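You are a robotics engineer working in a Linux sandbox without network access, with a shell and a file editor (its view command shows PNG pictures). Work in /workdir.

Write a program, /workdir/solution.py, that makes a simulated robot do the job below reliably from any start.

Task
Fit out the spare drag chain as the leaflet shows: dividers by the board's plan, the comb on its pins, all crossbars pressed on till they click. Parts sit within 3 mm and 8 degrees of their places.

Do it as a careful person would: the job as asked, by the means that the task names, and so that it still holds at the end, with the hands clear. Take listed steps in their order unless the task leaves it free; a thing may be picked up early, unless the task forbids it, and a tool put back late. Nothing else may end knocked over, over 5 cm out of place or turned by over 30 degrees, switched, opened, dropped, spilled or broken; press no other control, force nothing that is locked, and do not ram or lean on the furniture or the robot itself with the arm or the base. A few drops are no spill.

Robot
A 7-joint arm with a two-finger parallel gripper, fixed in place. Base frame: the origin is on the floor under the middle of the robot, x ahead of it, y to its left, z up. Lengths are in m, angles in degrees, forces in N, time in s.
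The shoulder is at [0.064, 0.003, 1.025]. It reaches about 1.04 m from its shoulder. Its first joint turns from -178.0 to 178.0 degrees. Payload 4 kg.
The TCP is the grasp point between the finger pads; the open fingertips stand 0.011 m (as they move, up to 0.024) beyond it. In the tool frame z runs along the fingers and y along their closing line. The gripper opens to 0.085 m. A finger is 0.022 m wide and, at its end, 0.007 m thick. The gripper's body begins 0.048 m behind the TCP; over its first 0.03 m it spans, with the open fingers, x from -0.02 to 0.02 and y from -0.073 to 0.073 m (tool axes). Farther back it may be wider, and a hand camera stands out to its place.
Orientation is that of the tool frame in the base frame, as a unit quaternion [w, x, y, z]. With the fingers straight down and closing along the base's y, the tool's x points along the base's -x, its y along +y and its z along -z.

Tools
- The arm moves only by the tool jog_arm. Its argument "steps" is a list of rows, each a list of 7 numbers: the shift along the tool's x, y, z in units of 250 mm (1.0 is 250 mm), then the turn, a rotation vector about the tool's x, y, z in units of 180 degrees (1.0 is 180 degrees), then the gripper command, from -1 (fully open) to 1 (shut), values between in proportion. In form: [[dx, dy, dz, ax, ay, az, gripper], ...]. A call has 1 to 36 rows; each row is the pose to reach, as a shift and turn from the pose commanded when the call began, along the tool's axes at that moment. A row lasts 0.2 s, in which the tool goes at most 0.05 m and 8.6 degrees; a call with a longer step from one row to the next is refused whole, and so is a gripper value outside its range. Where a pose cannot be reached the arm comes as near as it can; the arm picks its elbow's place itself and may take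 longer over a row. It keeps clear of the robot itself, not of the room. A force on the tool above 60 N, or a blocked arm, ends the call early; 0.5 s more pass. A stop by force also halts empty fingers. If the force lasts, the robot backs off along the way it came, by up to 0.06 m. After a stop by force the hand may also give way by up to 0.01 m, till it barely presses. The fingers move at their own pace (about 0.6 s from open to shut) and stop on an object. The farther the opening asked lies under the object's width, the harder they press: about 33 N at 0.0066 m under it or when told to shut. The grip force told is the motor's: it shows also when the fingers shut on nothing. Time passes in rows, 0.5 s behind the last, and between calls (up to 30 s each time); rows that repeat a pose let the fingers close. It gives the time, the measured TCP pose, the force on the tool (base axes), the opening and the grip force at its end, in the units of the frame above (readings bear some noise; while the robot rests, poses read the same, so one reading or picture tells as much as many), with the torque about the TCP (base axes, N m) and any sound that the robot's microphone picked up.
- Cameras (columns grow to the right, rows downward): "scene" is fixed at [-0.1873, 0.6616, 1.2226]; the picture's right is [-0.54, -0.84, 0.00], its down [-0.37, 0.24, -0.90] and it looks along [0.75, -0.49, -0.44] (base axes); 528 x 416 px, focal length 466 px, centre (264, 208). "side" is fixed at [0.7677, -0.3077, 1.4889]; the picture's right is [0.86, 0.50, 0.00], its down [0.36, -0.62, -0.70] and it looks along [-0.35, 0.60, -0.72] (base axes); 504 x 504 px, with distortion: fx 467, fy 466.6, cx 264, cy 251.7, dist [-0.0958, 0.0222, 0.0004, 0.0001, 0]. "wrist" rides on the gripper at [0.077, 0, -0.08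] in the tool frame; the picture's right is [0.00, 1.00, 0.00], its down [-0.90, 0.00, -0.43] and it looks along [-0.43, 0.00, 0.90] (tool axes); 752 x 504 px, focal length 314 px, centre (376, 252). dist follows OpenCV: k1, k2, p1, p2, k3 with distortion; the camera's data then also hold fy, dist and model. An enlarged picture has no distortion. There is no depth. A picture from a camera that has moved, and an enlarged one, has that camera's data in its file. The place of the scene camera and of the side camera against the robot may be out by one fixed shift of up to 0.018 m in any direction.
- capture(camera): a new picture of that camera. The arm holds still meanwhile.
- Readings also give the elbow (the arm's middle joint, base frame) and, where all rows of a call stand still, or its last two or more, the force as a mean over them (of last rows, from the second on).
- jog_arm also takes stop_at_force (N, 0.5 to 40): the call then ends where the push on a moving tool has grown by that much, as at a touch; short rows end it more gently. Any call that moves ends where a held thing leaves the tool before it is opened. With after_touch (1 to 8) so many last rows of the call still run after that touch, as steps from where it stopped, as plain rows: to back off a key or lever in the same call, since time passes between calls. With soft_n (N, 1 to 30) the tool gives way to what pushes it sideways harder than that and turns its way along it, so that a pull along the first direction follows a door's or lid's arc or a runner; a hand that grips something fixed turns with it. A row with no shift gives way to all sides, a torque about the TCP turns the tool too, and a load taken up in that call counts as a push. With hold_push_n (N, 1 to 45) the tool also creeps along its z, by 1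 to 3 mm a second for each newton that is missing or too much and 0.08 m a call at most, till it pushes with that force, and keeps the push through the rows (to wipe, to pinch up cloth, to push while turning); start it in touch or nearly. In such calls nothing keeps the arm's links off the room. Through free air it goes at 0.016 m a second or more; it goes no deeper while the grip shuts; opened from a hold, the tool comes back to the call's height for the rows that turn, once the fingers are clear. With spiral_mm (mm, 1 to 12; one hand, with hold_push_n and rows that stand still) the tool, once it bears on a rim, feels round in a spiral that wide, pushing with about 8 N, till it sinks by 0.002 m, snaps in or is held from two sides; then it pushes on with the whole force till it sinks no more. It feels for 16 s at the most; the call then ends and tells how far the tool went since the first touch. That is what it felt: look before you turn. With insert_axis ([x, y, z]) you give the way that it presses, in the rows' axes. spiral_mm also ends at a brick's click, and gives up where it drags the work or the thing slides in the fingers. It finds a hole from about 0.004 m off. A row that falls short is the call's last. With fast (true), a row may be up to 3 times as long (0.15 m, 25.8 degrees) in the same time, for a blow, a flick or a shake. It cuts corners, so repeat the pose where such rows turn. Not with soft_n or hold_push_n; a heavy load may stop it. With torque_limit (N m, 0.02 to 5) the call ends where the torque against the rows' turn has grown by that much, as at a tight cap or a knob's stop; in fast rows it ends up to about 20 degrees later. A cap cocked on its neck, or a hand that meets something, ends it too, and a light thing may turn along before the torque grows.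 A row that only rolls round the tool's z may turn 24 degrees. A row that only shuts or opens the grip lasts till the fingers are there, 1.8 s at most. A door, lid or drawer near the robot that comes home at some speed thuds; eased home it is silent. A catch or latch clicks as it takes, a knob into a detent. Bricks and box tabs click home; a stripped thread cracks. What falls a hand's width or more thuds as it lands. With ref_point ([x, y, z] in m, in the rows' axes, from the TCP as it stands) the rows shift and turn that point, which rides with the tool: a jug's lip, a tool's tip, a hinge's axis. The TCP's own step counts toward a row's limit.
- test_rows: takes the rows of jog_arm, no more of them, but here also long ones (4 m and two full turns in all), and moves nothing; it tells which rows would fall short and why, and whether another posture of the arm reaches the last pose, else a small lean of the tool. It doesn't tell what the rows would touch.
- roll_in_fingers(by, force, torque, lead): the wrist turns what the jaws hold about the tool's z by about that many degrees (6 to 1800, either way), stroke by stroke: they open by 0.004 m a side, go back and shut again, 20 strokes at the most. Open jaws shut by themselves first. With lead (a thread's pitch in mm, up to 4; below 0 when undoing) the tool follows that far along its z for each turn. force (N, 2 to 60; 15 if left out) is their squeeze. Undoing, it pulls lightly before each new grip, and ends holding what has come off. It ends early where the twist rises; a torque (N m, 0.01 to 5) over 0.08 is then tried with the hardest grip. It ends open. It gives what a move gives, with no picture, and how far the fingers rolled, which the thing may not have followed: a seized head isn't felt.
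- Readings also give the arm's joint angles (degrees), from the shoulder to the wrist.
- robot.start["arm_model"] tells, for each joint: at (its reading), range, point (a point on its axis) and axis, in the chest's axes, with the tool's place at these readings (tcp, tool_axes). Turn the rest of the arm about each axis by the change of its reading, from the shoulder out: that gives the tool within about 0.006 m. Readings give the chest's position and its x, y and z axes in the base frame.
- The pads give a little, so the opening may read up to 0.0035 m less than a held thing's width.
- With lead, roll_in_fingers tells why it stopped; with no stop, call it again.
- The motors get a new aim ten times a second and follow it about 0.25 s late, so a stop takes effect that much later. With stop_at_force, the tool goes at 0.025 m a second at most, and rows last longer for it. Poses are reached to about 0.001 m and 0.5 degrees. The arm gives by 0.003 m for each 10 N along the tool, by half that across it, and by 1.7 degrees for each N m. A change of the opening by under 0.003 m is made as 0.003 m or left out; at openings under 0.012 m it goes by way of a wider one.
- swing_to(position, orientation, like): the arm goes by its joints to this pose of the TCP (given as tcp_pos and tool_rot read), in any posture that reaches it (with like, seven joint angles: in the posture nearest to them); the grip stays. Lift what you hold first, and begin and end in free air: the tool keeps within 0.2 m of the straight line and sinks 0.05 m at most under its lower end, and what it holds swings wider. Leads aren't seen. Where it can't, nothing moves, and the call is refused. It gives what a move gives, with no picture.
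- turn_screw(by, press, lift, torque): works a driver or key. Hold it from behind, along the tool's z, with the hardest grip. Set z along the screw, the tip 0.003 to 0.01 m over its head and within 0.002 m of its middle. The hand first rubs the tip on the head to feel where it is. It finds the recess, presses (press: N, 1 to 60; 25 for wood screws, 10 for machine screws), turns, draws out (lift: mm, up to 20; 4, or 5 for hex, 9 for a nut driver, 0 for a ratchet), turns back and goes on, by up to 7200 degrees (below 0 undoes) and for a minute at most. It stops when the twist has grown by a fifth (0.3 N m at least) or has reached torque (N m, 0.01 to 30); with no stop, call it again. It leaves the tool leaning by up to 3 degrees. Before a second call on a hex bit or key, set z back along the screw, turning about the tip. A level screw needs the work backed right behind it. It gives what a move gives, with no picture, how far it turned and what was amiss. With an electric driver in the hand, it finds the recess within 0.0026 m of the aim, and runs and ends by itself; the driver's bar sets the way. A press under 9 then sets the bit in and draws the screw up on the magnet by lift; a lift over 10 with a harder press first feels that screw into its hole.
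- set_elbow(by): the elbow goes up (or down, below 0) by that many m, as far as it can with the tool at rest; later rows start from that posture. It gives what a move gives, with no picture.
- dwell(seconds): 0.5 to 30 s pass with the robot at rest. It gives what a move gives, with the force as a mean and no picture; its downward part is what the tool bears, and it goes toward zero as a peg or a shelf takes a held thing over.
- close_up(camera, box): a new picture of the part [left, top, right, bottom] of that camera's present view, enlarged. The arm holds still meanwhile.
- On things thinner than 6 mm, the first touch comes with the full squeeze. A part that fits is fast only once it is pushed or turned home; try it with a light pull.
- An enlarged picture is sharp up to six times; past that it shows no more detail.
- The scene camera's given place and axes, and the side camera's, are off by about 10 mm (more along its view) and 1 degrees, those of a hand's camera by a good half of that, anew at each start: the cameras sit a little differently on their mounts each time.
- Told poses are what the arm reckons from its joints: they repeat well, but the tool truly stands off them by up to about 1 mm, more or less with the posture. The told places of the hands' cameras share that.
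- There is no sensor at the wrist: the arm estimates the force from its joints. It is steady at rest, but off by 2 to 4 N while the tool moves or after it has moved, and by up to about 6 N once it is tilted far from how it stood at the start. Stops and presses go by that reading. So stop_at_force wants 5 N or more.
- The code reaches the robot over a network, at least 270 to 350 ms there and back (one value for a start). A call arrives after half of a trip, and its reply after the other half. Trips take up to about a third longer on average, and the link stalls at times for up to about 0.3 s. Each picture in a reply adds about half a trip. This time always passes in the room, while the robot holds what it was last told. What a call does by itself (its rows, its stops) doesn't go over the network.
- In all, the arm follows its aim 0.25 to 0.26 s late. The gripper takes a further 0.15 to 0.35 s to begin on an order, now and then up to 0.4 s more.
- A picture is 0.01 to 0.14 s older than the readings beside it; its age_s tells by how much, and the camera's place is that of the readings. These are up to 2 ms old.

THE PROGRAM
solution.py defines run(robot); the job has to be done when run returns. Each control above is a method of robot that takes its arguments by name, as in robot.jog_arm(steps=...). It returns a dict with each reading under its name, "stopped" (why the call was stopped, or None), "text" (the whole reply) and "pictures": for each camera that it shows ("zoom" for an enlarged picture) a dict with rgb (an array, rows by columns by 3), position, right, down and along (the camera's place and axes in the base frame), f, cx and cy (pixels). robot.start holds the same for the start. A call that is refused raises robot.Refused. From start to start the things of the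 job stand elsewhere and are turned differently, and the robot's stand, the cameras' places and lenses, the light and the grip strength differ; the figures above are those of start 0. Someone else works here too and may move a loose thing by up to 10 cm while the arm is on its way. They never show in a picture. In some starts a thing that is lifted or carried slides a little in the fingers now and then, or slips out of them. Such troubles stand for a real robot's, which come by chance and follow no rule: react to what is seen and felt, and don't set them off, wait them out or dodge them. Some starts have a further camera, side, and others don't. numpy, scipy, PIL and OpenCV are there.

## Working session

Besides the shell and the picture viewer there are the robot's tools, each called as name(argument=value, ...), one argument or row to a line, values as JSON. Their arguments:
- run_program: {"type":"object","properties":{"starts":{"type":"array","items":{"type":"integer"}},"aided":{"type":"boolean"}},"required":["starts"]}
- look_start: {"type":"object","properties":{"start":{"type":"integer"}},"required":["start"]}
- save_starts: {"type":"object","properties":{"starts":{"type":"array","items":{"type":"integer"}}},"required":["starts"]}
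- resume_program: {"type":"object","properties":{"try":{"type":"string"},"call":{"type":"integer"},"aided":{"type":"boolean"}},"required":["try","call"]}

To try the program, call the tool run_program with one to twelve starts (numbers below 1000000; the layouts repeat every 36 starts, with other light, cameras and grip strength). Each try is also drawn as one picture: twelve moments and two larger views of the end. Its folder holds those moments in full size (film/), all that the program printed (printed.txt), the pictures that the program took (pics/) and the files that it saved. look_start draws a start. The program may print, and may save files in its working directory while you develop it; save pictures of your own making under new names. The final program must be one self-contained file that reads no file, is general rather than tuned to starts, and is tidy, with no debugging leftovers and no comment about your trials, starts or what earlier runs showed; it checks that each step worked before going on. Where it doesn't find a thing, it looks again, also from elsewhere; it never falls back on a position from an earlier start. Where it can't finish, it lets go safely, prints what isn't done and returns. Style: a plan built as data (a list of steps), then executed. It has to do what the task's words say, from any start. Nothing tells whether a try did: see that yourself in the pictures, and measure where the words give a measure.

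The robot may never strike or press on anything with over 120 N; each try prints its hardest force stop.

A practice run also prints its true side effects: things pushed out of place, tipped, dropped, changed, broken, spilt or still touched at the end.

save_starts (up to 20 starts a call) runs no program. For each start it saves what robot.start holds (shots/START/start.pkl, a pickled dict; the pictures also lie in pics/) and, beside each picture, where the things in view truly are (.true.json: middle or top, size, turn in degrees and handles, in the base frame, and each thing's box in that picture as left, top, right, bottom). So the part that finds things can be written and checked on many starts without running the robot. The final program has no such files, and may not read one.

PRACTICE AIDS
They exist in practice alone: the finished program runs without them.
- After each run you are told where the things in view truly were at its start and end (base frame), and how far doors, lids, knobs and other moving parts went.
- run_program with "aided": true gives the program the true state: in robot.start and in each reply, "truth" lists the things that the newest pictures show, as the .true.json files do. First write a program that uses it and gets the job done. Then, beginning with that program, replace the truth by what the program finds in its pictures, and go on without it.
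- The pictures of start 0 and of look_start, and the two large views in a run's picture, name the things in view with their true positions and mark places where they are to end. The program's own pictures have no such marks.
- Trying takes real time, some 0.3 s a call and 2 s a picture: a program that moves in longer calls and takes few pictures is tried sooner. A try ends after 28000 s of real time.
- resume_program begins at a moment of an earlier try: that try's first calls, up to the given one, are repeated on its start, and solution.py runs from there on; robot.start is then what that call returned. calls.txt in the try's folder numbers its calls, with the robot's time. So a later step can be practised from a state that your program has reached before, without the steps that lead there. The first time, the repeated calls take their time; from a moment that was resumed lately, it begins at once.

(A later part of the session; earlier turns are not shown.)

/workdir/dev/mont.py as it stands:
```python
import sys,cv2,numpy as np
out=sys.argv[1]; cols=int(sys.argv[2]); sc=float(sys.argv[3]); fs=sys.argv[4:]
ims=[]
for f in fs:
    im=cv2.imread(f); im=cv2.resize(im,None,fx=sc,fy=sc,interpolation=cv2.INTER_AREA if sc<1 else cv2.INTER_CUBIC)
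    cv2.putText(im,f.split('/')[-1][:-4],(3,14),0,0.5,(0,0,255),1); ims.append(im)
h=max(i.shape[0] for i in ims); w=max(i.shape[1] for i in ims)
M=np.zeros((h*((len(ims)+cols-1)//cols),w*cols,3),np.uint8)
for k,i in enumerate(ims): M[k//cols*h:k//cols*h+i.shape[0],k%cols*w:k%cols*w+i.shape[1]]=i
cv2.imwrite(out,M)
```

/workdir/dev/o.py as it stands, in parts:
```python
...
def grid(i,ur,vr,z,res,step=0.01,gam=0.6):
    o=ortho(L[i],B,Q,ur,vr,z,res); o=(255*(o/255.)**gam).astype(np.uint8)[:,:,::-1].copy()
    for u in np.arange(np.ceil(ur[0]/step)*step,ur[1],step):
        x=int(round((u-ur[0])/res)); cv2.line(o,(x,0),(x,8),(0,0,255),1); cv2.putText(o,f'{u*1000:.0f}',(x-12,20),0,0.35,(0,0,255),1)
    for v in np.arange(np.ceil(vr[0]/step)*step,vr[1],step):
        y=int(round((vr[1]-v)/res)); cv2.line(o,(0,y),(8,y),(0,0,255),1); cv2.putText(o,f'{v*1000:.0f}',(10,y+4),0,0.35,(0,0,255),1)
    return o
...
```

View /workdir/pics/m1.png

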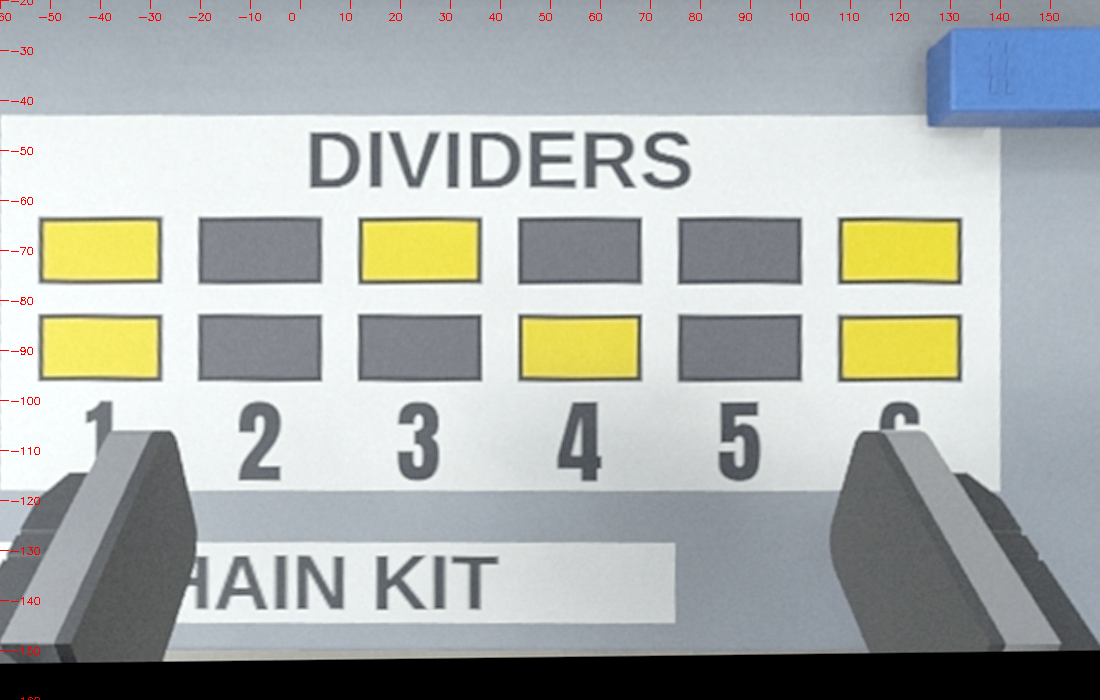

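```bash
cd /workdir; python3 -c "
import sys; sys.path.insert(0,'dev')
from o import *
a=grid(1,(-0.175,-0.025),(-0.02,0.1),0.0205,0.0002,gam=0.5)
b=grid(1,(-0.175,-0.025),(-0.02,0.1),0.052,0.0002,gam=0.5)
c=grid(25,(0.025,0.175),(-0.02,0.1),0.0205,0.0002,gam=0.5)
d=grid(25,(0.025,0.175),(-0.02,0.1),0.052,0.0002,gam=0.5)
h=min(x.shape[1] for x in (a,b,c,d))
cv2.imwrite('pics/m1.png',np.vstack([np.hstack([a[:,:h],c[:,:h]]),np.hstack([b[:,:h],d[:,:h]])]))
"
```

```text
(no output)
```

View /workdir/pics/m1.png

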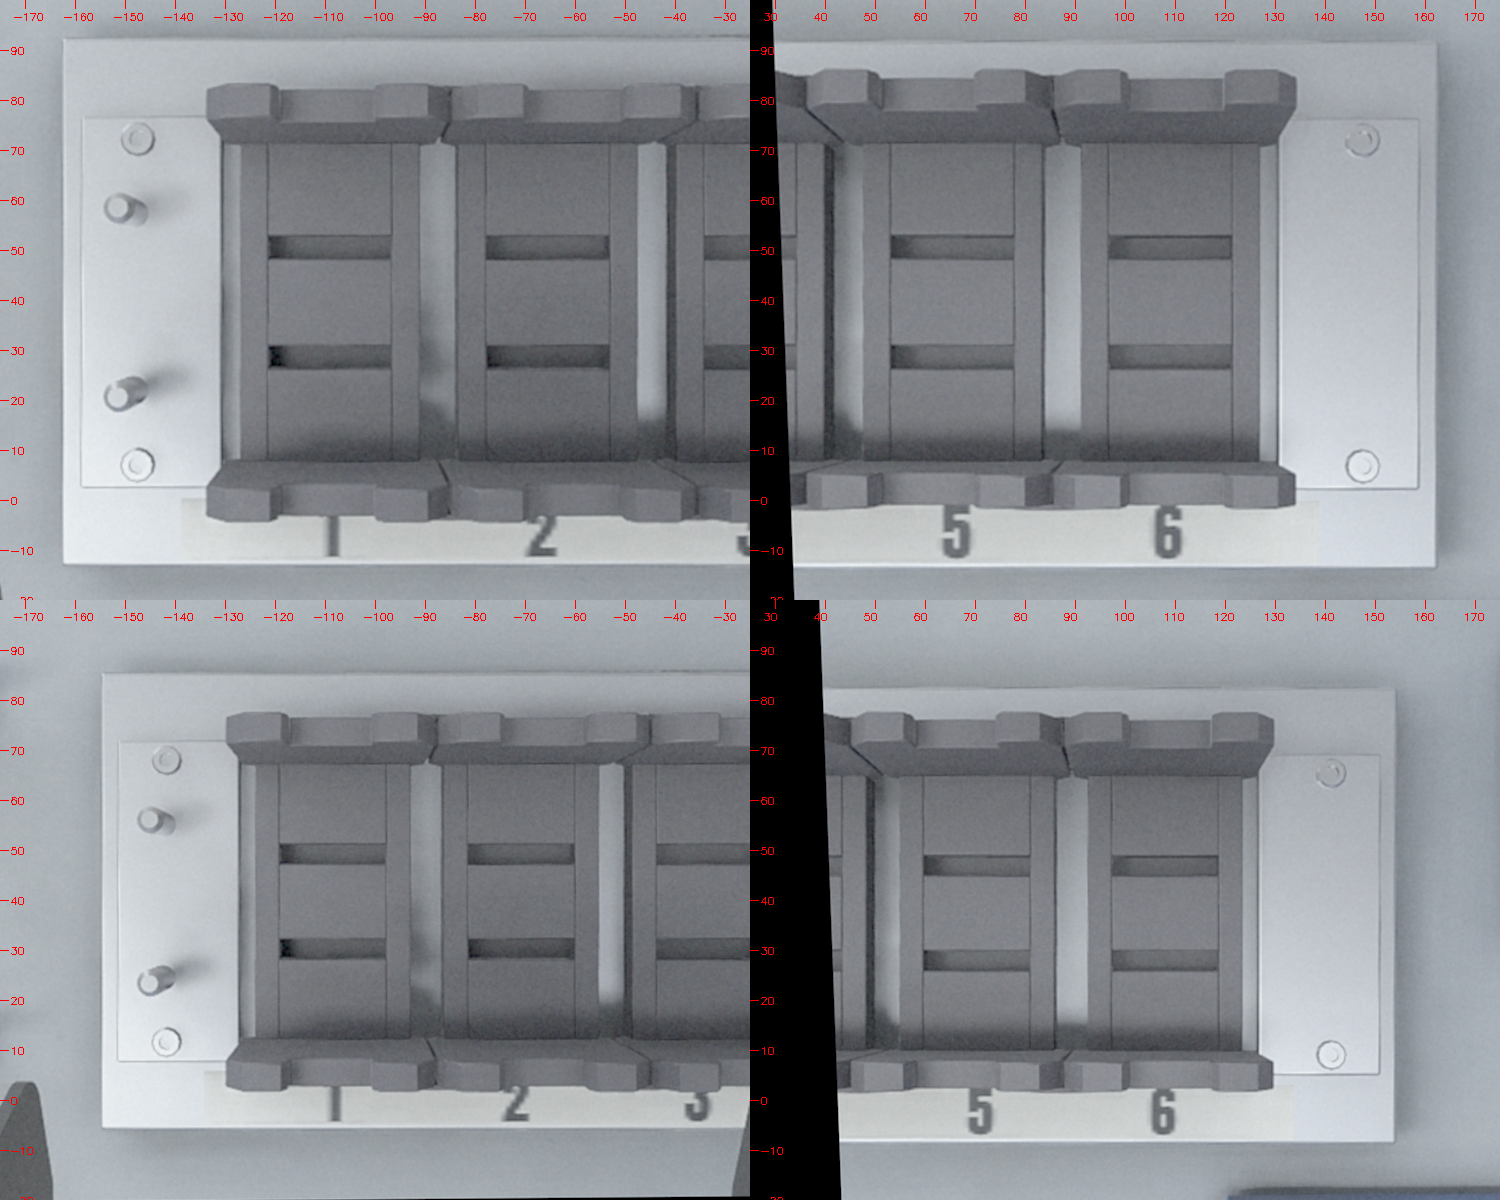

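```bash
cd /workdir; cat > dev/base.py <<'E'
import numpy as np, cv2, pickle
from scipy.spatial.transform import Rotation as Rot
def q2R(q): return Rot.from_quat([q[1],q[2],q[3],q[0]]).as_matrix()
def R2q(R):
    x,y,z,w=Rot.from_matrix(R).as_quat(); return [w,x,y,z]
def Rz(d): return Rot.from_euler('z',d,degrees=True).as_matrix()
def Ry(d): return Rot.from_euler('y',d,degrees=True).as_matrix()
def Rx(d): return Rot.from_euler('x',d,degrees=True).as_matrix()
D=np.diag([1.,-1,-1])
B=np.array([0.495,0.339,0.749]); Q=Rz(-45)
B=B+Q@np.array([0,-0.0003,0])
def W(u,v,z): return B+Q@np.array([u,v,z])/1000
KNOWN={'stopped','text','time_s','tcp_pos','tool_rot','contact_force','ft_torque','width','gripper_force','joint angles','elbow','chest position','chest axes','truth','pictures',"joints allow a turn about the tool's z of"}
class Arm:
    def __init__(s,robot):
        s.r=robot; s.g=-1.; s.take(robot.start); s.sync()
    def take(s,o):
        s.o=o; s.p=np.array(o['tcp_pos']); s.R=q2R(o['tool_rot']); return o
    def sync(s): s.cp=s.p.copy(); s.cR=s.R.copy()
    def show(s,tag=''):
        o=s.o
        print(tag,'p',np.round((s.p-B)@Q*1000,1),'e',np.round((s.p-s.cp)@Q*1000,1),np.round(Rot.from_matrix(s.cR.T@s.R).as_rotvec(degrees=True),1),'F',np.round(np.array(o.get('contact_force'))@Q,1),'w',o.get('width'),o.get('gripper_force'),o['stopped'] or '',{k:v for k,v in o.items() if k not in KNOWN} or '')
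    def swing(s,p,R,like):
        s.take(s.r.swing_to(position=[float(x) for x in p],orientation=[float(x) for x in R2q(R)],like=like)); s.cp=np.array(p); s.cR=R
    def go(s,p=None,R=None,w=None,step=0.04,hold=0,tag=None,**kw):
        R=s.cR if R is None else R; p=s.cp if p is None else np.array(p,float)
        if w is not None: s.g=float(np.clip(1-2*w/85,-1,1))
        while True:
            d=s.cR.T@(p-s.cp); rv=Rot.from_matrix(s.cR.T@R).as_rotvec(degrees=True)
            n=int(max(1,np.ceil(np.linalg.norm(d)/step),np.ceil(np.linalg.norm(rv)/8)))
            m=min(n,36-hold)
            rows=[list(d*i/n/0.25)+list(rv*i/n/180)+[s.g] for i in range(1,m+1)]
            rows+= [rows[-1]]*hold
            o=s.take(s.r.jog_arm(steps=[[float(x) for x in r] for r in rows],**kw))
            s.cp=s.cp+s.cR@d*m/n; s.cR=s.cR@Rot.from_rotvec(rv*m/n,degrees=True).as_matrix()
            if o['stopped'] or any('reach' in k for k in o): s.show('STOP '+(tag or '')); s.sync(); return o
            if m==n:
                if tag: s.show(tag)
                return o
    def truth(s,name):
        o=s.r.capture(camera='wrist')
        for t in o.get('truth',[]):
            P=np.array(t['centre'])
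            if name in t['name'] and np.linalg.norm(P-s.p)<0.06: print('   truth',np.round((P-B)@Q*1000,1),t['yaw']+45,t['tilt'])
    def ext(s,cam,size=60):
        p=s.r.start['pictures'][cam]; q=s.p-p['position']
        u=p['cx']+p['f']*(q@p['right'])/(q@p['along']); v=p['cy']+p['f']*(q@p['down'])/(q@p['along'])
        s.r.close_up(camera=cam,box=[u-size,v-size,u+size,v+size])
E
cat > dev/e3.py <<'E'
def run(robot):
    a=Arm(robot)
    R=Q@Rz(0)@D
    a.swing(W(-215,5,200),R,[60,20,0,80,0,80,-90])
    a.go(W(-215,5,70),w=16,hold=2,tag='above')
    a.truth('divider')
    a.go(W(-215,5,31-13+24),step=0.01,hold=2,tag='down')
    a.go(w=0,hold=2,tag='shut')
    a.go(W(-215,5,100),step=0.01,hold=2,tag='up')
    a.truth('divider'); robot.close_up(camera='wrist',box=[276,230,476,364]); a.ext('scene')
    a.go(W(-109.1,51,100),hold=1)
    a.go(W(-109.1,51,42+20.5+4),hold=2,step=0.01,tag='hover')
    a.truth('divider'); robot.close_up(camera='wrist',box=[226,190,526,390])
    for z in [1,-1,-3,-5,-7,-9,-11]:
        a.go(W(-109.1,51,42+20.5+z),hold=2,tag=f'z{z}')
    a.truth('divider')
    a.go(W(-109.1,51,42+20.5-5),hold=2,tag='back')
    a.go(w=13,hold=2,tag='open')
    a.go(W(-109.1,51,100),step=0.01)
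    a.truth('divider')
    # crossbar
    R=Q@Rz(90)@D
    a.go(W(204.5,70.5,100),R,w=30)
    a.go(W(204.5,70.5,26),step=0.01,hold=2,tag='bar down')
    a.go(w=0,hold=2,tag='shut')
    a.go(W(204.5,70.5,100),step=0.01,hold=2,tag='up')
    a.truth('crossbar'); a.ext('side')
    a.go(W(109.1,40,100),hold=1)
    a.go(W(109.1,40,26+46.2+9),hold=2,step=0.01,tag='hover')
    a.truth('crossbar')
    for z in [5,3,1,-1,-3,-5,-7,-9]:
        a.go(W(109.1,40,26+46.2+z),hold=2,tag=f'z{z}')
    a.truth('crossbar')
    a.go(W(109.1,40,26+46.2),hold=2,tag='back')
    a.go(w=26,hold=2,tag='open')
    a.go(W(109.1,40,120),step=0.01)
    a.truth('crossbar')
    # comb
    R=Q@Rz(-124+270)@D
    a.go(W(-69,-179,120),R,w=30)
    a.go(W(-69,-179,-9+6+24),step=0.01,hold=2,tag='comb down')
    a.go(w=0,hold=2,tag='shut')
    a.go(W(-69,-179,120),step=0.01,hold=2,tag='up')
    a.truth('comb'); a.ext('scene')
    a.go(W(-149,40,120),Q@Rz(90)@D,hold=1)
    a.go(W(-149,40,30+32+4),hold=2,step=0.01,tag='hover')
    a.truth('comb')
    for z in [31,28,24,20,18,16,14,12,10,8]:
        a.go(W(-149,40,30+z),hold=2,tag=f'z{z}')
    a.truth('comb')
    a.go(W(-149,40,30+16),hold=2,tag='back')
    a.go(w=22,hold=2,tag='open')
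    a.go(W(-149,40,120),step=0.01)
    a.truth('comb')
E
cat dev/base.py dev/e3.py > solution.py
```

```text
(no output)
```

run_program(
  starts=[0],
  aided=true,
)

```text
start 0: the program ran to its end; ended at 116 s after 71 calls; force stops 0; side effects: none; picture: runs/007_start0/film.png
truly, at the start (base frame, m): yellow divider middle [0.407, 0.555, 0.764], turned -45.0 degrees; yellow divider middle [0.371, 0.59, 0.764], turned -45.0 degrees; yellow divider middle [0.346, 0.495, 0.764], turned -45.0 degrees; yellow divider middle [0.311, 0.53, 0.764], turned -45.0 degrees; yellow divider middle [0.286, 0.435, 0.764], turned -45.0 degrees; yellow divider middle [0.251, 0.47, 0.764], turned -45.0 degrees; strain relief comb middle [0.32, 0.261, 0.753], turned -169.0 degrees; blue crossbar middle [0.689, 0.244, 0.754], turned -45.0 degrees; blue crossbar middle [0.718, 0.216, 0.754], turned -45.0 degrees; blue crossbar middle [0.773, 0.108, 0.745], turned -77.0 degrees; blue crossbar middle [0.584, 0.198, 0.754], turned -135.0 degrees; blue crossbar middle [0.663, 0.14, 0.754], turned -2.0 degrees; blue crossbar middle [0.646, 0.016, 0.751], turned -115.0 degrees; chain kit board middle [0.495, 0.339, 0.748], turned -45.0 degrees
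truly, at the end (base frame, m): yellow divider middle [0.407, 0.555, 0.764], turned -45.0 degrees; yellow divider middle [0.371, 0.59, 0.764], turned -45.0 degrees; yellow divider middle [0.453, 0.453, 0.778], turned -45.0 degrees; yellow divider middle [0.311, 0.53, 0.764], turned -45.0 degrees; yellow divider middle [0.286, 0.435, 0.764], turned -45.0 degrees; yellow divider middle [0.251, 0.47, 0.764], turned -45.0 degrees; strain relief comb middle [0.418, 0.473, 0.778], turned 135.0 degrees; blue crossbar middle [0.6, 0.29, 0.802], turned -45.0 degrees; blue crossbar middle [0.718, 0.216, 0.754], turned -45.0 degrees; blue crossbar middle [0.773, 0.108, 0.745], turned -77.0 degrees; blue crossbar middle [0.584, 0.198, 0.754], turned -135.0 degrees; blue crossbar middle [0.663, 0.14, 0.754], turned -2.0 degrees; blue crossbar middle [0.646, 0.016, 0.751], turned -115.0 degrees; spare drag chain middle [0.523, 0.368, 0.775], turned -45.0 degrees; chain kit board middle [0.495, 0.339, 0.748], turned -45.0 degrees; chain leaflet middle [0.711, 0.561, 0.873], turned -42.0 degrees
3] e [-0.1  0.3  1.1] [ 0.1  0.  -0. ] F [-0.4  1.6  2.7] w 0.0159 32.7  {'mean force': [0.81, 1.4, 2.68]}
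open p [109.1  39.8  72.1] e [ 0.  -0.2 -0.1] [ 0.1  0.  -0. ] F [-0.4  0.6  0. ] w 0.0261 0.1  {'mean force': [0.34, 0.81, 0.85]}
comb down p [ -69.3 -179.3   20.8] e [-0.3 -0.3 -0.2] [-0.2 -0.   0.1] F [-0.6  0.5 -0.4] w 0.0299 0.0  {'mean force': [-0.01, 1.01, -0.55]}
shut p [ -69.2 -179.2   20.9] e [-0.2 -0.2 -0.1] [-0.2 -0.   0.1] F [-0.8  0.6 -0.6] w 0.0159 32.4  {'mean force': [-0.09, 0.98, -0.46]}
up p [ -69.1 -179.1  120.1] e [-0.1 -0.1  0.1] [-0.2 -0.   0.1] F [-0.4  0.8 -1.5] w 0.0159 33.2  {'mean force': [0.32, 0.7, -1.26]}
   truth [ -69.3 -179.3  103. ] -124.0 0
hover p [-149.2   40.3   65.7] e [-0.2  0.3 -0.3] [ 0.1 -0.1 -0. ] F [-0.8  0.8 -0.6] w 0.0159 33.1  {'mean force': [0.18, 1.22, -0.65]}
   truth [-148.5   39.9   49. ] 180.0 0
z31 p [-148.9   40.    61.3] e [0.1 0.  0.3] [ 0.1 -0.1 -0. ] F [-1.2  2.3  0.7] w 0.0159 33.1  {'mean force': [1.16, 2.92, 0.57]}
z28 p [-149.2   40.5   58.2] e [-0.2  0.5  0.2] [ 0.3 -0.  -0. ] F [-1.6  3.9  0.4] w 0.0159 33.0  {'mean force': [1.47, 3.76, 0.56]}
z24 p [-148.8   40.4   53.7] e [ 0.2  0.4 -0.3] [ 0.3 -0.  -0. ] F [-1.3  2.   0.5] w 0.0159 32.6  {'mean force': [0.61, 2.26, 0.45]}
z20 p [-149.    40.5   50.1] e [0.  0.5 0.1] [ 0.1 -0.1 -0. ] F [-1.3  1.9  1.1] w 0.0159 32.4  {'mean force': [0.53, 2.6, 1.03]}
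z18 p [-149.1   40.5   48.1] e [-0.1  0.5  0.1] [ 0.1 -0.1 -0. ] F [-1.8  1.8  0.3] w 0.0159 32.8  {'mean force': [0.24, 2.68, 0.31]}
z16 p [-148.8   40.6   45.9] e [ 0.2  0.6 -0.1] [ 0.1 -0.1 -0. ] F [-0.6  1.7 -0.1] w 0.0159 32.6  {'mean force': [0.72, 1.81, -0.15]}
z14 p [-148.8   40.8   45.8] e [0.2 0.8 1.8] [ 0.3 -0.  -0. ] F [-1.1  2.2  2.5] w 0.0159 32.8  {'mean force': [0.54, 1.81, 2.72]}
z12 p [-148.8   40.7   45.8] e [0.2 0.7 3.8] [ 0.3 -0.  -0. ] F [-0.8  1.3  5.6] w 0.0159 32.9  {'mean force': [0.25, 1.37, 5.71]}
z10 p [-148.9   40.7   45.8] e [0.1 0.7 5.8] [ 0.3 -0.  -0. ] F [-0.7 -0.   8.9] w 0.0159 33.0  {'mean force': [-0.38, 0.42, 8.74]}
z8 p [-148.8   40.8   45.8] e [0.2 0.8 7.8] [ 0.3 -0.  -0. ] F [-0.3 -1.3 12.1] w 0.0159 33.8  {'mean force': [-1.12, -0.62, 11.92]}
   truth [-149.2   40.6   29. ] 180.0 0
back p [-148.8   40.5   45.8] e [ 0.2  0.5 -0.2] [ 0.3 -0.  -0. ] F [-1.5  3.7 -0.3] w 0.0159 32.9  {'mean force': [1.23, 3.47, 0.01]}
open p [-148.7   40.3   45.8] e [ 0.3  0.3 -0.2] [ 0.3 -0.  -0. ] F [-1.1  1.2  0. ] w 0.0223 0.1  {'mean force': [0.33, 2.07, 0.1]}
```

```bash
cd /workdir; head -42 runs/007_start0/printed.txt | sed -E "s/\{'mean force'.*//; s/ +/ /g"; ls runs/007_start0/pics/*.png | xargs -n1 basename | tr '\n' ' '
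```

```text
above p [-215. 5.2 69.8] e [-0. 0.2 -0.2] [ 0.2 0.2 -0.2] F [-0.6 0.7 -1.6] w 0.0165 0.0 
 truth [-215.7 5.2 15. ] 0.0 0
down p [-214.9 4.9 42.2] e [ 0.1 -0.1 0.2] [ 0.2 0.2 -0.2] F [-0.8 -0.1 -0.8] w 0.0165 0.0 
shut p [-214.9 4.9 42.3] e [ 0.1 -0.1 0.3] [ 0.3 0.2 -0.2] F [-0.8 -0.1 -0.8] w 0.0041 29.5 
up p [-214.8 5. 100.2] e [ 0.2 -0. 0.2] [ 0.3 0.2 -0.2] F [ 0.8 1.3 -1.3] w 0.0041 29.7 
 truth [-215.7 5.2 73. ] 0.0 1
hover p [-108.7 51. 66.1] e [ 0.4 -0. -0.4] [0. 0. 0.1] F [-0.2 0.2 0.3] w 0.0041 28.9 
 truth [-109.6 50.5 40. ] 0.0 1
z1 p [-108.8 51. 63.1] e [ 0.3 -0. -0.4] [0. 0. 0.1] F [0.8 0.4 0.7] w 0.0041 29.3 
z-1 p [-108.8 51.3 61.3] e [ 0.3 0.3 -0.2] [0. 0. 0.1] F [0.7 0.7 1.1] w 0.0041 29.1 
z-3 p [-109. 51.2 59.3] e [ 0.1 0.2 -0.2] [0. 0. 0.1] F [1.1 0.6 0.9] w 0.0041 29.0 
z-5 p [-109. 51.3 57.3] e [ 0.1 0.3 -0.2] [0. 0. 0.1] F [0.8 0.4 1. ] w 0.0041 29.0 
z-7 p [-108.6 51.5 55.9] e [0.5 0.5 0.4] [ 0.1 -0. 0.1] F [1. 0. 1.6] w 0.0041 28.9 
z-9 p [-108.7 51.6 55.8] e [0.4 0.6 2.3] [0. 0.1 0.1] F [ 0.9 -0.8 4.2] w 0.0041 29.3 
z-11 p [-108.7 51.8 55.7] e [0.4 0.8 4.2] [0. 0.1 0.1] F [ 0.9 -1.5 7.2] w 0.0041 29.0 
 truth [-109.6 51.9 29. ] 0.0 0
back p [-109. 50.9 57.1] e [ 0.1 -0.1 -0.4] [ 0.1 -0. 0.1] F [0.8 0.8 0.5] w 0.0041 28.7 
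open p [-109. 50.9 57.3] e [ 0.1 -0.1 -0.2] [ 0.1 -0. 0.1] F [ 0.9 -0.1 0.6] w 0.0128 0.0 
bar down p [204.3 70.5 26. ] e [-0.2 0. 0. ] [ 0.2 0.1 -0. ] F [-0.8 -0.1 -1.8] w 0.0299 0.0 
shut p [204.2 70.6 26.2] e [-0.3 0.1 0.2] [ 0.2 0.1 -0. ] F [-0.6 -0.2 -1.7] w 0.0159 33.1 
up p [204.8 70.1 100.4] e [ 0.3 -0.4 0.4] [ 0.2 0.2 -0. ] F [-0.2 -0.1 -1.8] w 0.0159 33.0 
 truth [204.4 70.3 80. ] 0.0 1
hover p [109. 39.8 80.8] e [-0.1 -0.2 -0.4] [ 0.2 0.1 -0. ] F [-0.3 -0.8 0. ] w 0.0159 32.8 
 truth [108.9 39.9 61. ] 0.0 1
z5 p [109.2 39.8 77. ] e [ 0.1 -0.2 -0.2] [ 0.2 0.1 -0. ] F [ 0.4 1.4 -1.2] w 0.0159 32.7 
z3 p [109. 40.1 75.2] e [-0.1 0.1 0. ] [ 0.2 0.2 -0. ] F [-0.3 1.8 -0.9] w 0.0159 32.9 
z1 p [108.9 40.3 73.4] e [-0.2 0.3 0.2] [ 0.2 0.2 -0. ] F [-0. 1.6 0.8] w 0.0159 32.5 
z-1 p [109. 40.5 73.3] e [-0.1 0.5 2.1] [ 0.2 0.2 -0. ] F [-0. 0.7 3.3] w 0.0159 32.4 
z-3 p [109. 40.8 73.2] e [-0.1 0.8 4. ] [ 0.1 0.3 -0. ] F [-0.4 0.8 6. ] w 0.0159 33.2 
z-5 p [109. 41. 73.2] e [-0.1 1. 6. ] [-0. 0.1 -0. ] F [-1. -0.1 9. ] w 0.0159 32.7 
z-7 p [108.9 41. 73.1] e [-0.2 1. 7.9] [ 0. 0.3 -0. ] F [-1.4 -1.3 11.9] w 0.0159 33.2 
z-9 p [108.9 40.9 73. ] e [-0.2 0.9 9.8] [ 0. 0.3 -0. ] F [-1.8 -2.5 14.9] w 0.0159 32.9 
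 truth [108.9 41.3 52. ] 0.0 1
back p [109. 40.3 73.3] e [-0.1 0.3 1.1] [ 0.1 0. -0. ] F [-0.4 1.6 2.7] w 0.0159 32.7 
open p [109.1 39.8 72.1] e [ 0. -0.2 -0.1] [ 0.1 0. -0. ] F [-0.4 0.6 0. ] w 0.0261 0.1 
comb down p [ -69.3 -179.3 20.8] e [-0.3 -0.3 -0.2] [-0.2 -0. 0.1] F [-0.6 0.5 -0.4] w 0.0299 0.0 
shut p [ -69.2 -179.2 20.9] e [-0.2 -0.2 -0.1] [-0.2 -0. 0.1] F [-0.8 0.6 -0.6] w 0.0159 32.4 
up p [ -69.1 -179.1 120.1] e [-0.1 -0.1 0.1] [-0.2 -0. 0.1] F [-0.4 0.8 -1.5] w 0.0159 33.2 
 truth [ -69.3 -179.3 103. ] -124.0 0
hover p [-149.2 40.3 65.7] e [-0.2 0.3 -0.3] [ 0.1 -0.1 -0. ] F [-0.8 0.8 -0.6] w 0.0159 33.1 
 truth [-148.5 39.9 49. ] 180.0 0
z31 p [-148.9 40. 61.3] e [0.1 0. 0.3] [ 0.1 -0.1 -0. ] F [-1.2 2.3 0.7] w 0.0159 33.1 
000_scene.png 000_side.png 000_wrist.png 004_wrist.png 009_wrist.png 010_zoom.png 011_zoom.png 015_wrist.png 016_zoom.png 026_wrist.png 031_wrist.png 038_wrist.png 039_zoom.png 042_wrist.png 053_wrist.png 058_wrist.png 065_wrist.png 066_zoom.png 070_wrist.png 084_wrist.png 089_wrist.png 
```

```bash
cd /workdir; P=runs/007_start0/pics; python3 dev/mont.py pics/m1.png 3 0.7 $P/{015_wrist,016_zoom,011_zoom,042_wrist,039_zoom,058_wrist,070_wrist,066_zoom,089_wrist}.png; tail -5 runs/007_start0/calls.txt
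```

```text
67 109.8 s capture
68 111.4 s jog_arm
69 113.2 s jog_arm
70 115.7 s jog_arm
71 116.0 s capture
```

View /workdir/pics/m1.png

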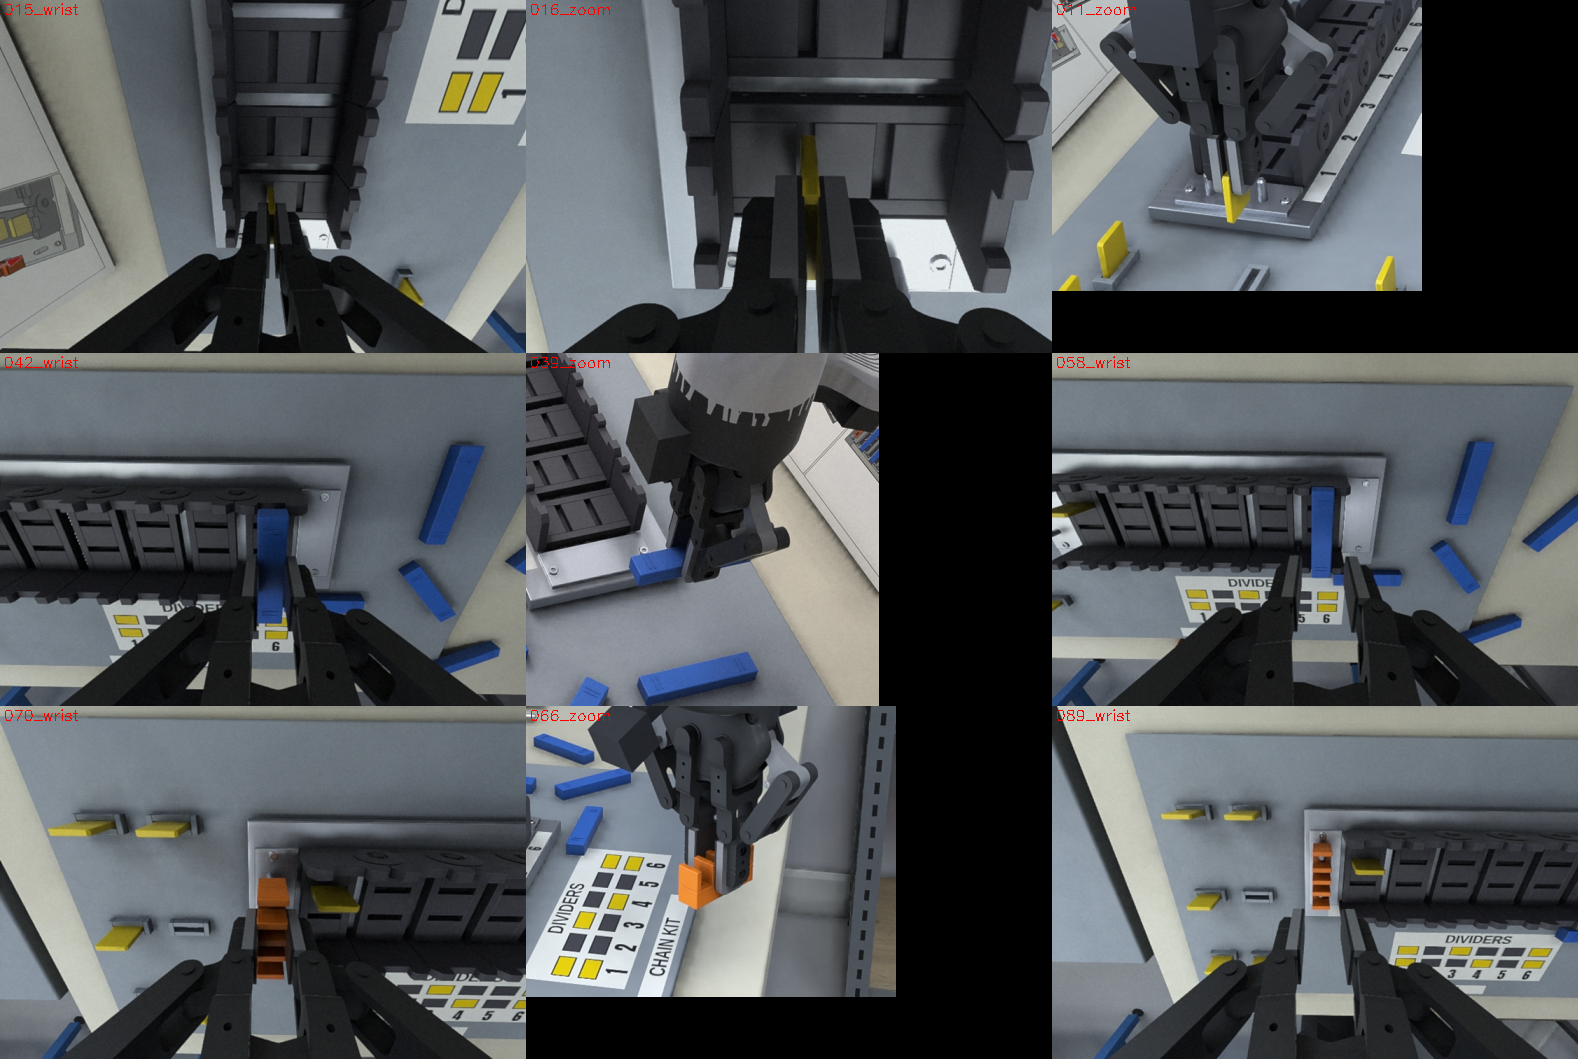

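```bash
cd /workdir; cat > dev/e4.py <<'E'
def run(robot):
    a=Arm(robot)
    a.g=0.5
    R=Q@Rz(90)@D
    a.go(W(109.1,40,120),R,w=0)
    a.go(W(109.1,40,24+57.3+4),hold=2,step=0.01,tag='hover')
    a.truth('crossbar'); a.ext('side',110); a.ext('scene',110)
    for z in [0,-4,-8,-12,-15,-18,-21,-24,-27]:
        a.go(W(109.1,40,24+57.3+z),hold=2,step=0.002,tag=f'z{z}')
    a.truth('crossbar')
    a.go(W(109.1,40,100),hold=2,step=0.01,tag='up')
    a.truth('crossbar')
    a.go(W(109.1,40,100),w=30,hold=2)
    a.go(W(109.1,40,73),hold=2,step=0.01,tag='regrip')
    a.go(w=0,hold=2,tag='shut')
    for z in [2,4,6]:
        a.go(W(109.1,40,73+z),hold=2,step=0.002,tag=f'pull{z}')
    a.go(W(109.1,40,73),hold=2)
    a.go(w=28,hold=2)
    a.go(W(109.1,40,120),hold=2,step=0.01)
    a.truth('crossbar')
E
cat dev/base.py dev/e4.py > solution.py
```

```text
(no output)
```

resume_program(
  try="007_start0",
  call=70,
  aided=true,
)

```text
start 0: the program crashed; ended at 121 s after 3 calls; force stops 0; side effects: none; picture: runs/008_start0/film.png
truly, at the start (base frame, m): yellow divider middle [0.407, 0.555, 0.764], turned -45.0 degrees; yellow divider middle [0.371, 0.59, 0.764], turned -45.0 degrees; yellow divider middle [0.346, 0.495, 0.764], turned -45.0 degrees; yellow divider middle [0.311, 0.53, 0.764], turned -45.0 degrees; yellow divider middle [0.286, 0.435, 0.764], turned -45.0 degrees; yellow divider middle [0.251, 0.47, 0.764], turned -45.0 degrees; strain relief comb middle [0.32, 0.261, 0.753], turned -169.0 degrees; blue crossbar middle [0.689, 0.244, 0.754], turned -45.0 degrees; blue crossbar middle [0.718, 0.216, 0.754], turned -45.0 degrees; blue crossbar middle [0.773, 0.108, 0.745], turned -77.0 degrees; blue crossbar middle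 [0.584, 0.198, 0.754], turned -135.0 degrees; blue crossbar middle [0.663, 0.14, 0.754], turned -2.0 degrees; blue crossbar middle [0.646, 0.016, 0.751], turned -115.0 degrees; chain kit board middle [0.495, 0.339, 0.748], turned -45.0 degrees
truly, at the end (base frame, m): yellow divider middle [0.407, 0.555, 0.764], turned -45.0 degrees; yellow divider middle [0.371, 0.59, 0.764], turned -45.0 degrees; yellow divider middle [0.453, 0.453, 0.778], turned -45.0 degrees; yellow divider middle [0.311, 0.53, 0.764], turned -45.0 degrees; yellow divider middle [0.286, 0.435, 0.764], turned -45.0 degrees; yellow divider middle [0.251, 0.47, 0.764], turned -45.0 degrees; strain relief comb middle [0.418, 0.473, 0.778], turned 135.0 degrees; blue crossbar middle [0.6, 0.29, 0.802], turned -45.0 degrees; blue crossbar middle [0.718, 0.216, 0.754], turned -45.0 degrees; blue crossbar middle [0.773, 0.108, 0.745], turned -77.0 degrees; blue crossbar middle [0.584, 0.198, 0.754], turned -135.0 degrees; blue crossbar middle [0.663, 0.14, 0.754], turned -2.0 degrees; blue crossbar middle [0.646, 0.016, 0.751], turned -115.0 degrees; spare drag chain middle [0.523, 0.368, 0.775], turned -45.0 degrees; chain kit board middle [0.495, 0.339, 0.748], turned -45.0 degrees; chain leaflet middle [0.711, 0.561, 0.873], turned -42.0 degrees
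hover p [109.   40.   84.9] e [-0.1  0.  -0.4] [-0.2  0.2 -0.2] F [-0.4  1.8  0.5] w 0.0 24.3  {'mean force': [0.77, 1.59, 0.28]}
   truth [108.9  39.9  53. ] 0.0 0
Traceback (most recent call last):
  File "solution.py", line 55, in run
    a.truth('crossbar'); a.ext('side',110); a.ext('scene',110)
                         ~~~~~^^^^^^^^^^^^
  File "solution.py", line 46, in ext
    p=s.r.start['pictures'][cam]; q=s.p-p['position']
      ~~~~~~~~~~~~~~~~~~~~~^^^^^
KeyError: 'side'
```

```bash
cd /workdir; sed -i "s/p=s.r.start\['pictures'\]\[cam\]/p=s.r.capture(camera=cam)['pictures'][cam]/" dev/base.py; cat dev/base.py dev/e4.py > solution.py
```

```text
(no output)
```

resume_program(
  try="007_start0",
  call=70,
  aided=true,
)

```text
start 0: the program ran to its end; ended at 160 s after 29 calls; force stops 0; side effects: none; picture: runs/009_start0/film.png
truly, at the start (base frame, m): yellow divider middle [0.407, 0.555, 0.764], turned -45.0 degrees; yellow divider middle [0.371, 0.59, 0.764], turned -45.0 degrees; yellow divider middle [0.346, 0.495, 0.764], turned -45.0 degrees; yellow divider middle [0.311, 0.53, 0.764], turned -45.0 degrees; yellow divider middle [0.286, 0.435, 0.764], turned -45.0 degrees; yellow divider middle [0.251, 0.47, 0.764], turned -45.0 degrees; strain relief comb middle [0.32, 0.261, 0.753], turned -169.0 degrees; blue crossbar middle [0.689, 0.244, 0.754], turned -45.0 degrees; blue crossbar middle [0.718, 0.216, 0.754], turned -45.0 degrees; blue crossbar middle [0.773, 0.108, 0.745], turned -77.0 degrees; blue crossbar middle [0.584, 0.198, 0.754], turned -135.0 degrees; blue crossbar middle [0.663, 0.14, 0.754], turned -2.0 degrees; blue crossbar middle [0.646, 0.016, 0.751], turned -115.0 degrees; chain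 kit board middle [0.495, 0.339, 0.748], turned -45.0 degrees
truly, at the end (base frame, m): yellow divider middle [0.407, 0.555, 0.764], turned -45.0 degrees; yellow divider middle [0.371, 0.591, 0.764], turned -45.0 degrees; yellow divider middle [0.454, 0.453, 0.778], turned -45.0 degrees; yellow divider middle [0.311, 0.53, 0.764], turned -45.0 degrees; yellow divider middle [0.287, 0.435, 0.764], turned -45.0 degrees; yellow divider middle [0.251, 0.47, 0.764], turned -45.0 degrees; strain relief comb middle [0.418, 0.473, 0.778], turned 135.0 degrees; blue crossbar middle [0.601, 0.291, 0.801], turned -45.0 degrees; blue crossbar middle [0.718, 0.216, 0.754], turned -45.0 degrees; blue crossbar middle [0.773, 0.108, 0.745], turned -77.0 degrees; blue crossbar middle [0.584, 0.198, 0.754], turned -135.0 degrees; blue crossbar middle [0.664, 0.14, 0.754], turned -2.0 degrees; blue crossbar middle [0.646, 0.016, 0.751], turned -115.0 degrees; spare drag chain middle [0.524, 0.368, 0.775], turned -45.0 degrees; chain kit board middle [0.495, 0.34, 0.748], turned -45.0 degrees; chain leaflet middle [0.711, 0.561, 0.873], turned -42.0 degrees
hover p [109.5  40.7  85.7] e [0.4 0.7 0.4] [-0.1  0.1 -0. ] F [-1.8  1.3 -0.5] w 0.0 24.3  {'mean force': [-0.89, 2.4, -0.93]}
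   truth [108.9  39.9  53. ] 0.0 0
z0 p [109.1  40.   82. ] e [ 0.  -0.   0.7] [-0.1  0.1 -0. ] F [-0.4  0.7  0.9] w 0.0 23.5  {'mean force': [0.18, 0.83, 0.73]}
z-4 p [109.1  40.4  81.9] e [0.  0.4 4.6] [-0.2  0.2 -0. ] F [-0.8 -0.7  6.3] w 0.0 23.7  {'mean force': [-1.09, 0.14, 6.13]}
z-8 p [109.   40.6  81.7] e [-0.1  0.6  8.4] [-0.3  0.2 -0. ] F [-1.5 -3.  12.1] w 0.0 22.7  {'mean force': [-3.23, -1.13, 12.07]}
z-12 p [109.   40.2  80.6] e [-0.1  0.2 11.3] [-0.3  0.1 -0. ] F [-1.6 -5.7 17.4] w 0.0 23.0  {'mean force': [-5.33, -2.86, 17.29], 'heard': 'snap'}
z-15 p [109.2  40.2  80.6] e [ 0.1  0.2 14.3] [-0.3  0.2 -0.2] F [-1.8 -6.3 20.9] w 0.0 23.0  {'mean force': [-5.91, -3.2, 20.95]}
z-18 p [109.3  40.3  80.6] e [ 0.2  0.3 17.3] [-0.3  0.2 -0.2] F [-2.1 -8.2 25.4] w 0.0 22.8  {'mean force': [-7.35, -4.13, 25.34]}
z-21 p [109.6  40.3  80.6] e [ 0.5  0.3 20.3] [-0.4  0.2 -0.3] F [-2.8 -9.8 29.6] w 0.0 23.1  {'mean force': [-8.84, -5.06, 29.69]}
z-24 p [109.8  40.5  80.6] e [ 0.7  0.5 23.3] [-0.4  0.3 -0.3] F [ -3.  -11.5  33.8] w 0.0 22.5  {'mean force': [-10.43, -5.94, 34.02]}
z-27 p [110.1  40.5  80.6] e [ 1.   0.5 26.3] [-0.5  0.3 -0.3] F [ -2.5 -12.9  38.3] w 0.0 23.2  {'mean force': [-10.81, -7.25, 38.13]}
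   truth [108.9  41.3  52. ] 0.0 0
up p [109.7  40.  100.2] e [0.6 0.  0.2] [-0.1  0.1 -0.2] F [-1.8  1.   0.6] w 0.0 24.3  {'mean force': [-0.81, 1.95, 0.74]}
   truth [108.9  41.3  52. ] 0.0 0
regrip p [109.7  39.8  73.1] e [ 0.6 -0.2  0.1] [-0.1  0.1 -0.2] F [-0.4  0.8 -1. ] w 0.0299 0.0  {'mean force': [0.24, 0.82, -1.12]}
shut p [108.7  40.   73.4] e [-0.4 -0.   0.4] [-0.   0.1 -0.2] F [-3.1  0.7 -0.3] w 0.0159 32.7  {'mean force': [-0.65, 1.68, -0.76]}
pull2 p [108.7  40.   73.5] e [-0.4 -0.  -1.5] [-0.1 -0.  -0.2] F [-3.1  1.4 -3.6] w 0.0159 33.0  {'mean force': [-1.07, 3.14, -3.67]}
pull4 p [108.7  40.   73.5] e [-0.4 -0.  -3.5] [-0.  -0.  -0.1] F [-2.7  2.5 -6.5] w 0.0159 33.4  {'mean force': [-0.07, 3.73, -6.64]}
pull6 p [108.7  40.   73.5] e [-0.4 -0.  -5.5] [-0.  -0.  -0.1] F [-2.4  3.8 -9.4] w 0.0159 32.9  {'mean force': [0.86, 4.31, -9.61]}
```

```bash
cd /workdir; head -9 runs/007_start0/calls.txt | tr '\n' ';'; cat > dev/e5.py <<'E'
def run(robot):
    a=Arm(robot); a.g=1.
    R=Q@D
    a.cR=R; a.cp=W(-215,5,100)
    log=[]
    def snap(size,dz=0):
        p=robot.capture(camera='scene')['pictures']['scene']; q=a.p+[0,0,dz]-p['position']
        u=p['cx']+p['f']*(q@p['right'])/(q@p['along']); v=p['cy']+p['f']*(q@p['down'])/(q@p['along'])
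        log.append((a.p,a.R,robot.close_up(camera='scene',box=[u-size,max(0,v-size),u+size,v+size])['pictures']['zoom']))
    a.go([0.3,0.35,0.90],Rz(57)@Rx(-28)@D,hold=2,tag='show'); snap(40); snap(120,0.08)
    a.go([0.3,0.35,0.90],Rz(-33)@Ry(28)@D,hold=2,tag='show'); snap(40); snap(120,0.08)
    pickle.dump(log,open('log.pkl','wb'))
    a.go(W(-109.1,51,100),R,hold=1)
    for du,dv in [(0,0.8),(0,-0.8),(0,1.3),(0,-1.3),(0,1.8),(0,-1.8),(2,0),(-0.7,0),(3,0),(-1.7,0),(4,0),(-2.7,0)]:
        a.go(W(-109.1+du,51+dv,66),hold=2,step=0.01)
        a.go(W(-109.1+du,51+dv,56),hold=2,step=0.001,tag=f'{du} {dv}')
        a.go(W(-109.1+du,51+dv,66),step=0.005)
    a.truth('divider')
E
cat dev/base.py dev/e5.py > solution.py
```

```text
1 12.9 s swing_to;2 14.9 s jog_arm;3 15.3 s capture;4 17.4 s jog_arm;5 19.2 s jog_arm;6 21.6 s jog_arm;7 22.1 s capture;8 22.6 s close_up;9 23.1 s close_up;
```

resume_program(
  try="007_start0",
  call=6,
  aided=true,
)

```text
start 0: the program ran to its end; ended at 108 s after 48 calls; force stops 0; side effects: dc divider2 is still touched; picture: runs/010_start0/film.png
truly, at the start (base frame, m): yellow divider middle [0.407, 0.555, 0.764], turned -45.0 degrees; yellow divider middle [0.371, 0.59, 0.764], turned -45.0 degrees; yellow divider middle [0.346, 0.495, 0.764], turned -45.0 degrees; yellow divider middle [0.311, 0.53, 0.764], turned -45.0 degrees; yellow divider middle [0.286, 0.435, 0.764], turned -45.0 degrees; yellow divider middle [0.251, 0.47, 0.764], turned -45.0 degrees; strain relief comb middle [0.32, 0.261, 0.753], turned -169.0 degrees; blue crossbar middle [0.689, 0.244, 0.754], turned -45.0 degrees; blue crossbar middle [0.718, 0.216, 0.754], turned -45.0 degrees; blue crossbar middle [0.773,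 0.108, 0.745], turned -77.0 degrees; blue crossbar middle [0.584, 0.198, 0.754], turned -135.0 degrees; blue crossbar middle [0.663, 0.14, 0.754], turned -2.0 degrees; blue crossbar middle [0.646, 0.016, 0.751], turned -115.0 degrees; chain kit board middle [0.495, 0.339, 0.748], turned -45.0 degrees
truly, at the end (base frame, m): yellow divider middle [0.407, 0.555, 0.764], turned -45.0 degrees; yellow divider middle [0.371, 0.59, 0.764], turned -45.0 degrees; yellow divider middle [0.452, 0.454, 0.788], turned -45.0 degrees; yellow divider middle [0.311, 0.53, 0.764], turned -45.0 degrees; yellow divider middle [0.286, 0.435, 0.764], turned -45.0 degrees; yellow divider middle [0.251, 0.47, 0.764], turned -45.0 degrees; strain relief comb middle [0.32, 0.261, 0.753], turned -169.0 degrees; blue crossbar middle [0.689, 0.244, 0.754], turned -45.0 degrees; blue crossbar middle [0.718, 0.216, 0.754], turned -45.0 degrees; blue crossbar middle [0.773, 0.108, 0.745], turned -77.0 degrees; blue crossbar middle [0.584, 0.198, 0.754], turned -135.0 degrees; blue crossbar middle [0.663, 0.14, 0.754], turned -2.0 degrees; blue crossbar middle [0.646, 0.016, 0.751], turned -115.0 degrees; spare drag chain middle [0.523, 0.368, 0.775], turned -45.0 degrees; chain kit board middle [0.495, 0.339, 0.748], turned -45.0 degrees; chain leaflet middle [0.711, 0.561, 0.873], turned -42.0 degrees
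show p [-145.9 -130.1  151.3] e [-0.3 -0.3  0.3] [ 0.  -0.2  0.1] F [-1.7  0.8  0.2] w 0.0041 28.5  {'mean force': [-0.44, 1.63, 0.1]}
show p [-145.7 -129.6  151.7] e [-0.1  0.2  0.7] [-0.2 -0.1  0.1] F [-1.7  2.  -0.5] w 0.0041 28.5  {'mean force': [0.08, 2.65, -0.45]}
0 0.8 p [-109.    51.8   56.2] e [ 0.1 -0.   0.2] [-0.  -0.1 -0.1] F [0.6 0.6 1.5] w 0.0041 29.0  {'mean force': [0.85, 0.03, 1.38]}
0 -0.8 p [-109.    50.8   56.9] e [0.1 0.6 0.9] [ 0.4 -0.  -0.1] F [-0.5  3.6  1.7] w 0.0041 29.5  {'mean force': [1.98, 2.92, 1.79]}
0 1.3 p [-108.9   51.8   55.9] e [ 0.2 -0.5 -0.1] [ 0.  -0.  -0.1] F [ 0.1 -1.  -0.5] w 0.0041 29.1  {'mean force': [-0.72, -0.94, -0.4]}
0 -1.3 p [-109.2   50.6   56.3] e [-0.1  0.9  0.3] [ 0.3  0.  -0.1] F [-0.7  2.   0.7] w 0.0041 28.9  {'mean force': [0.89, 1.9, 0.54]}
0 1.8 p [-109.5   53.6   61.9] e [-0.4  0.8  5.9] [ 0.3  0.1 -0.1] F [-0.6 -1.4  7.7] w 0.0041 29.3  {'mean force': [-1.37, -0.68, 7.58]}
0 -1.8 p [-109.5   49.8   61.9] e [-0.4  0.6  5.9] [ 0.3  0.  -0.1] F [-0.4 -0.9  8.8] w 0.0041 28.8  {'mean force': [-0.83, -0.56, 8.76]}
2 0 p [-108.    51.3   56.1] e [-0.9  0.3  0.1] [ 0.  -0.3 -0.1] F [-3.  -0.9  1. ] w 0.0041 29.6  {'mean force': [-2.71, 1.7, 0.91]}
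-0.7 0 p [-109.3   51.2   56.1] e [0.5 0.2 0.1] [ 0.1  0.1 -0.1] F [2.5 0.2 0.2] w 0.0041 28.8  {'mean force': [1.82, -1.56, 0.27]}
3 0 p [-106.4   51.6   61.8] e [-0.3  0.6  5.8] [ 0.3  0.1 -0.1] F [-0.4 -1.5  9.6] w 0.0041 28.6  {'mean force': [-1.42, -0.94, 9.62]}
-1.7 0 p [-110.4   51.7   61.6] e [0.4 0.7 5.6] [ 0.3 -0.2 -0.2] F [-0.5 -0.8  8.7] w 0.0041 29.2  {'mean force': [-0.99, -0.08, 8.22]}
4 0 p [-105.3   51.7   61.7] e [-0.2  0.7  5.7] [ 0.3  0.  -0.1] F [-0.3 -0.7  8.2] w 0.0041 28.8  {'mean force': [-0.8, -0.35, 8.26]}
-2.7 0 p [-111.6   51.5   61.8] e [0.2 0.5 5.8] [ 0.2 -0.3 -0.2] F [-0.1 -0.3  7.6] w 0.0041 29.5  {'mean force': [-0.44, -0.12, 7.6]}
   truth [-111.7   51.2   39. ] 0.0 1
```

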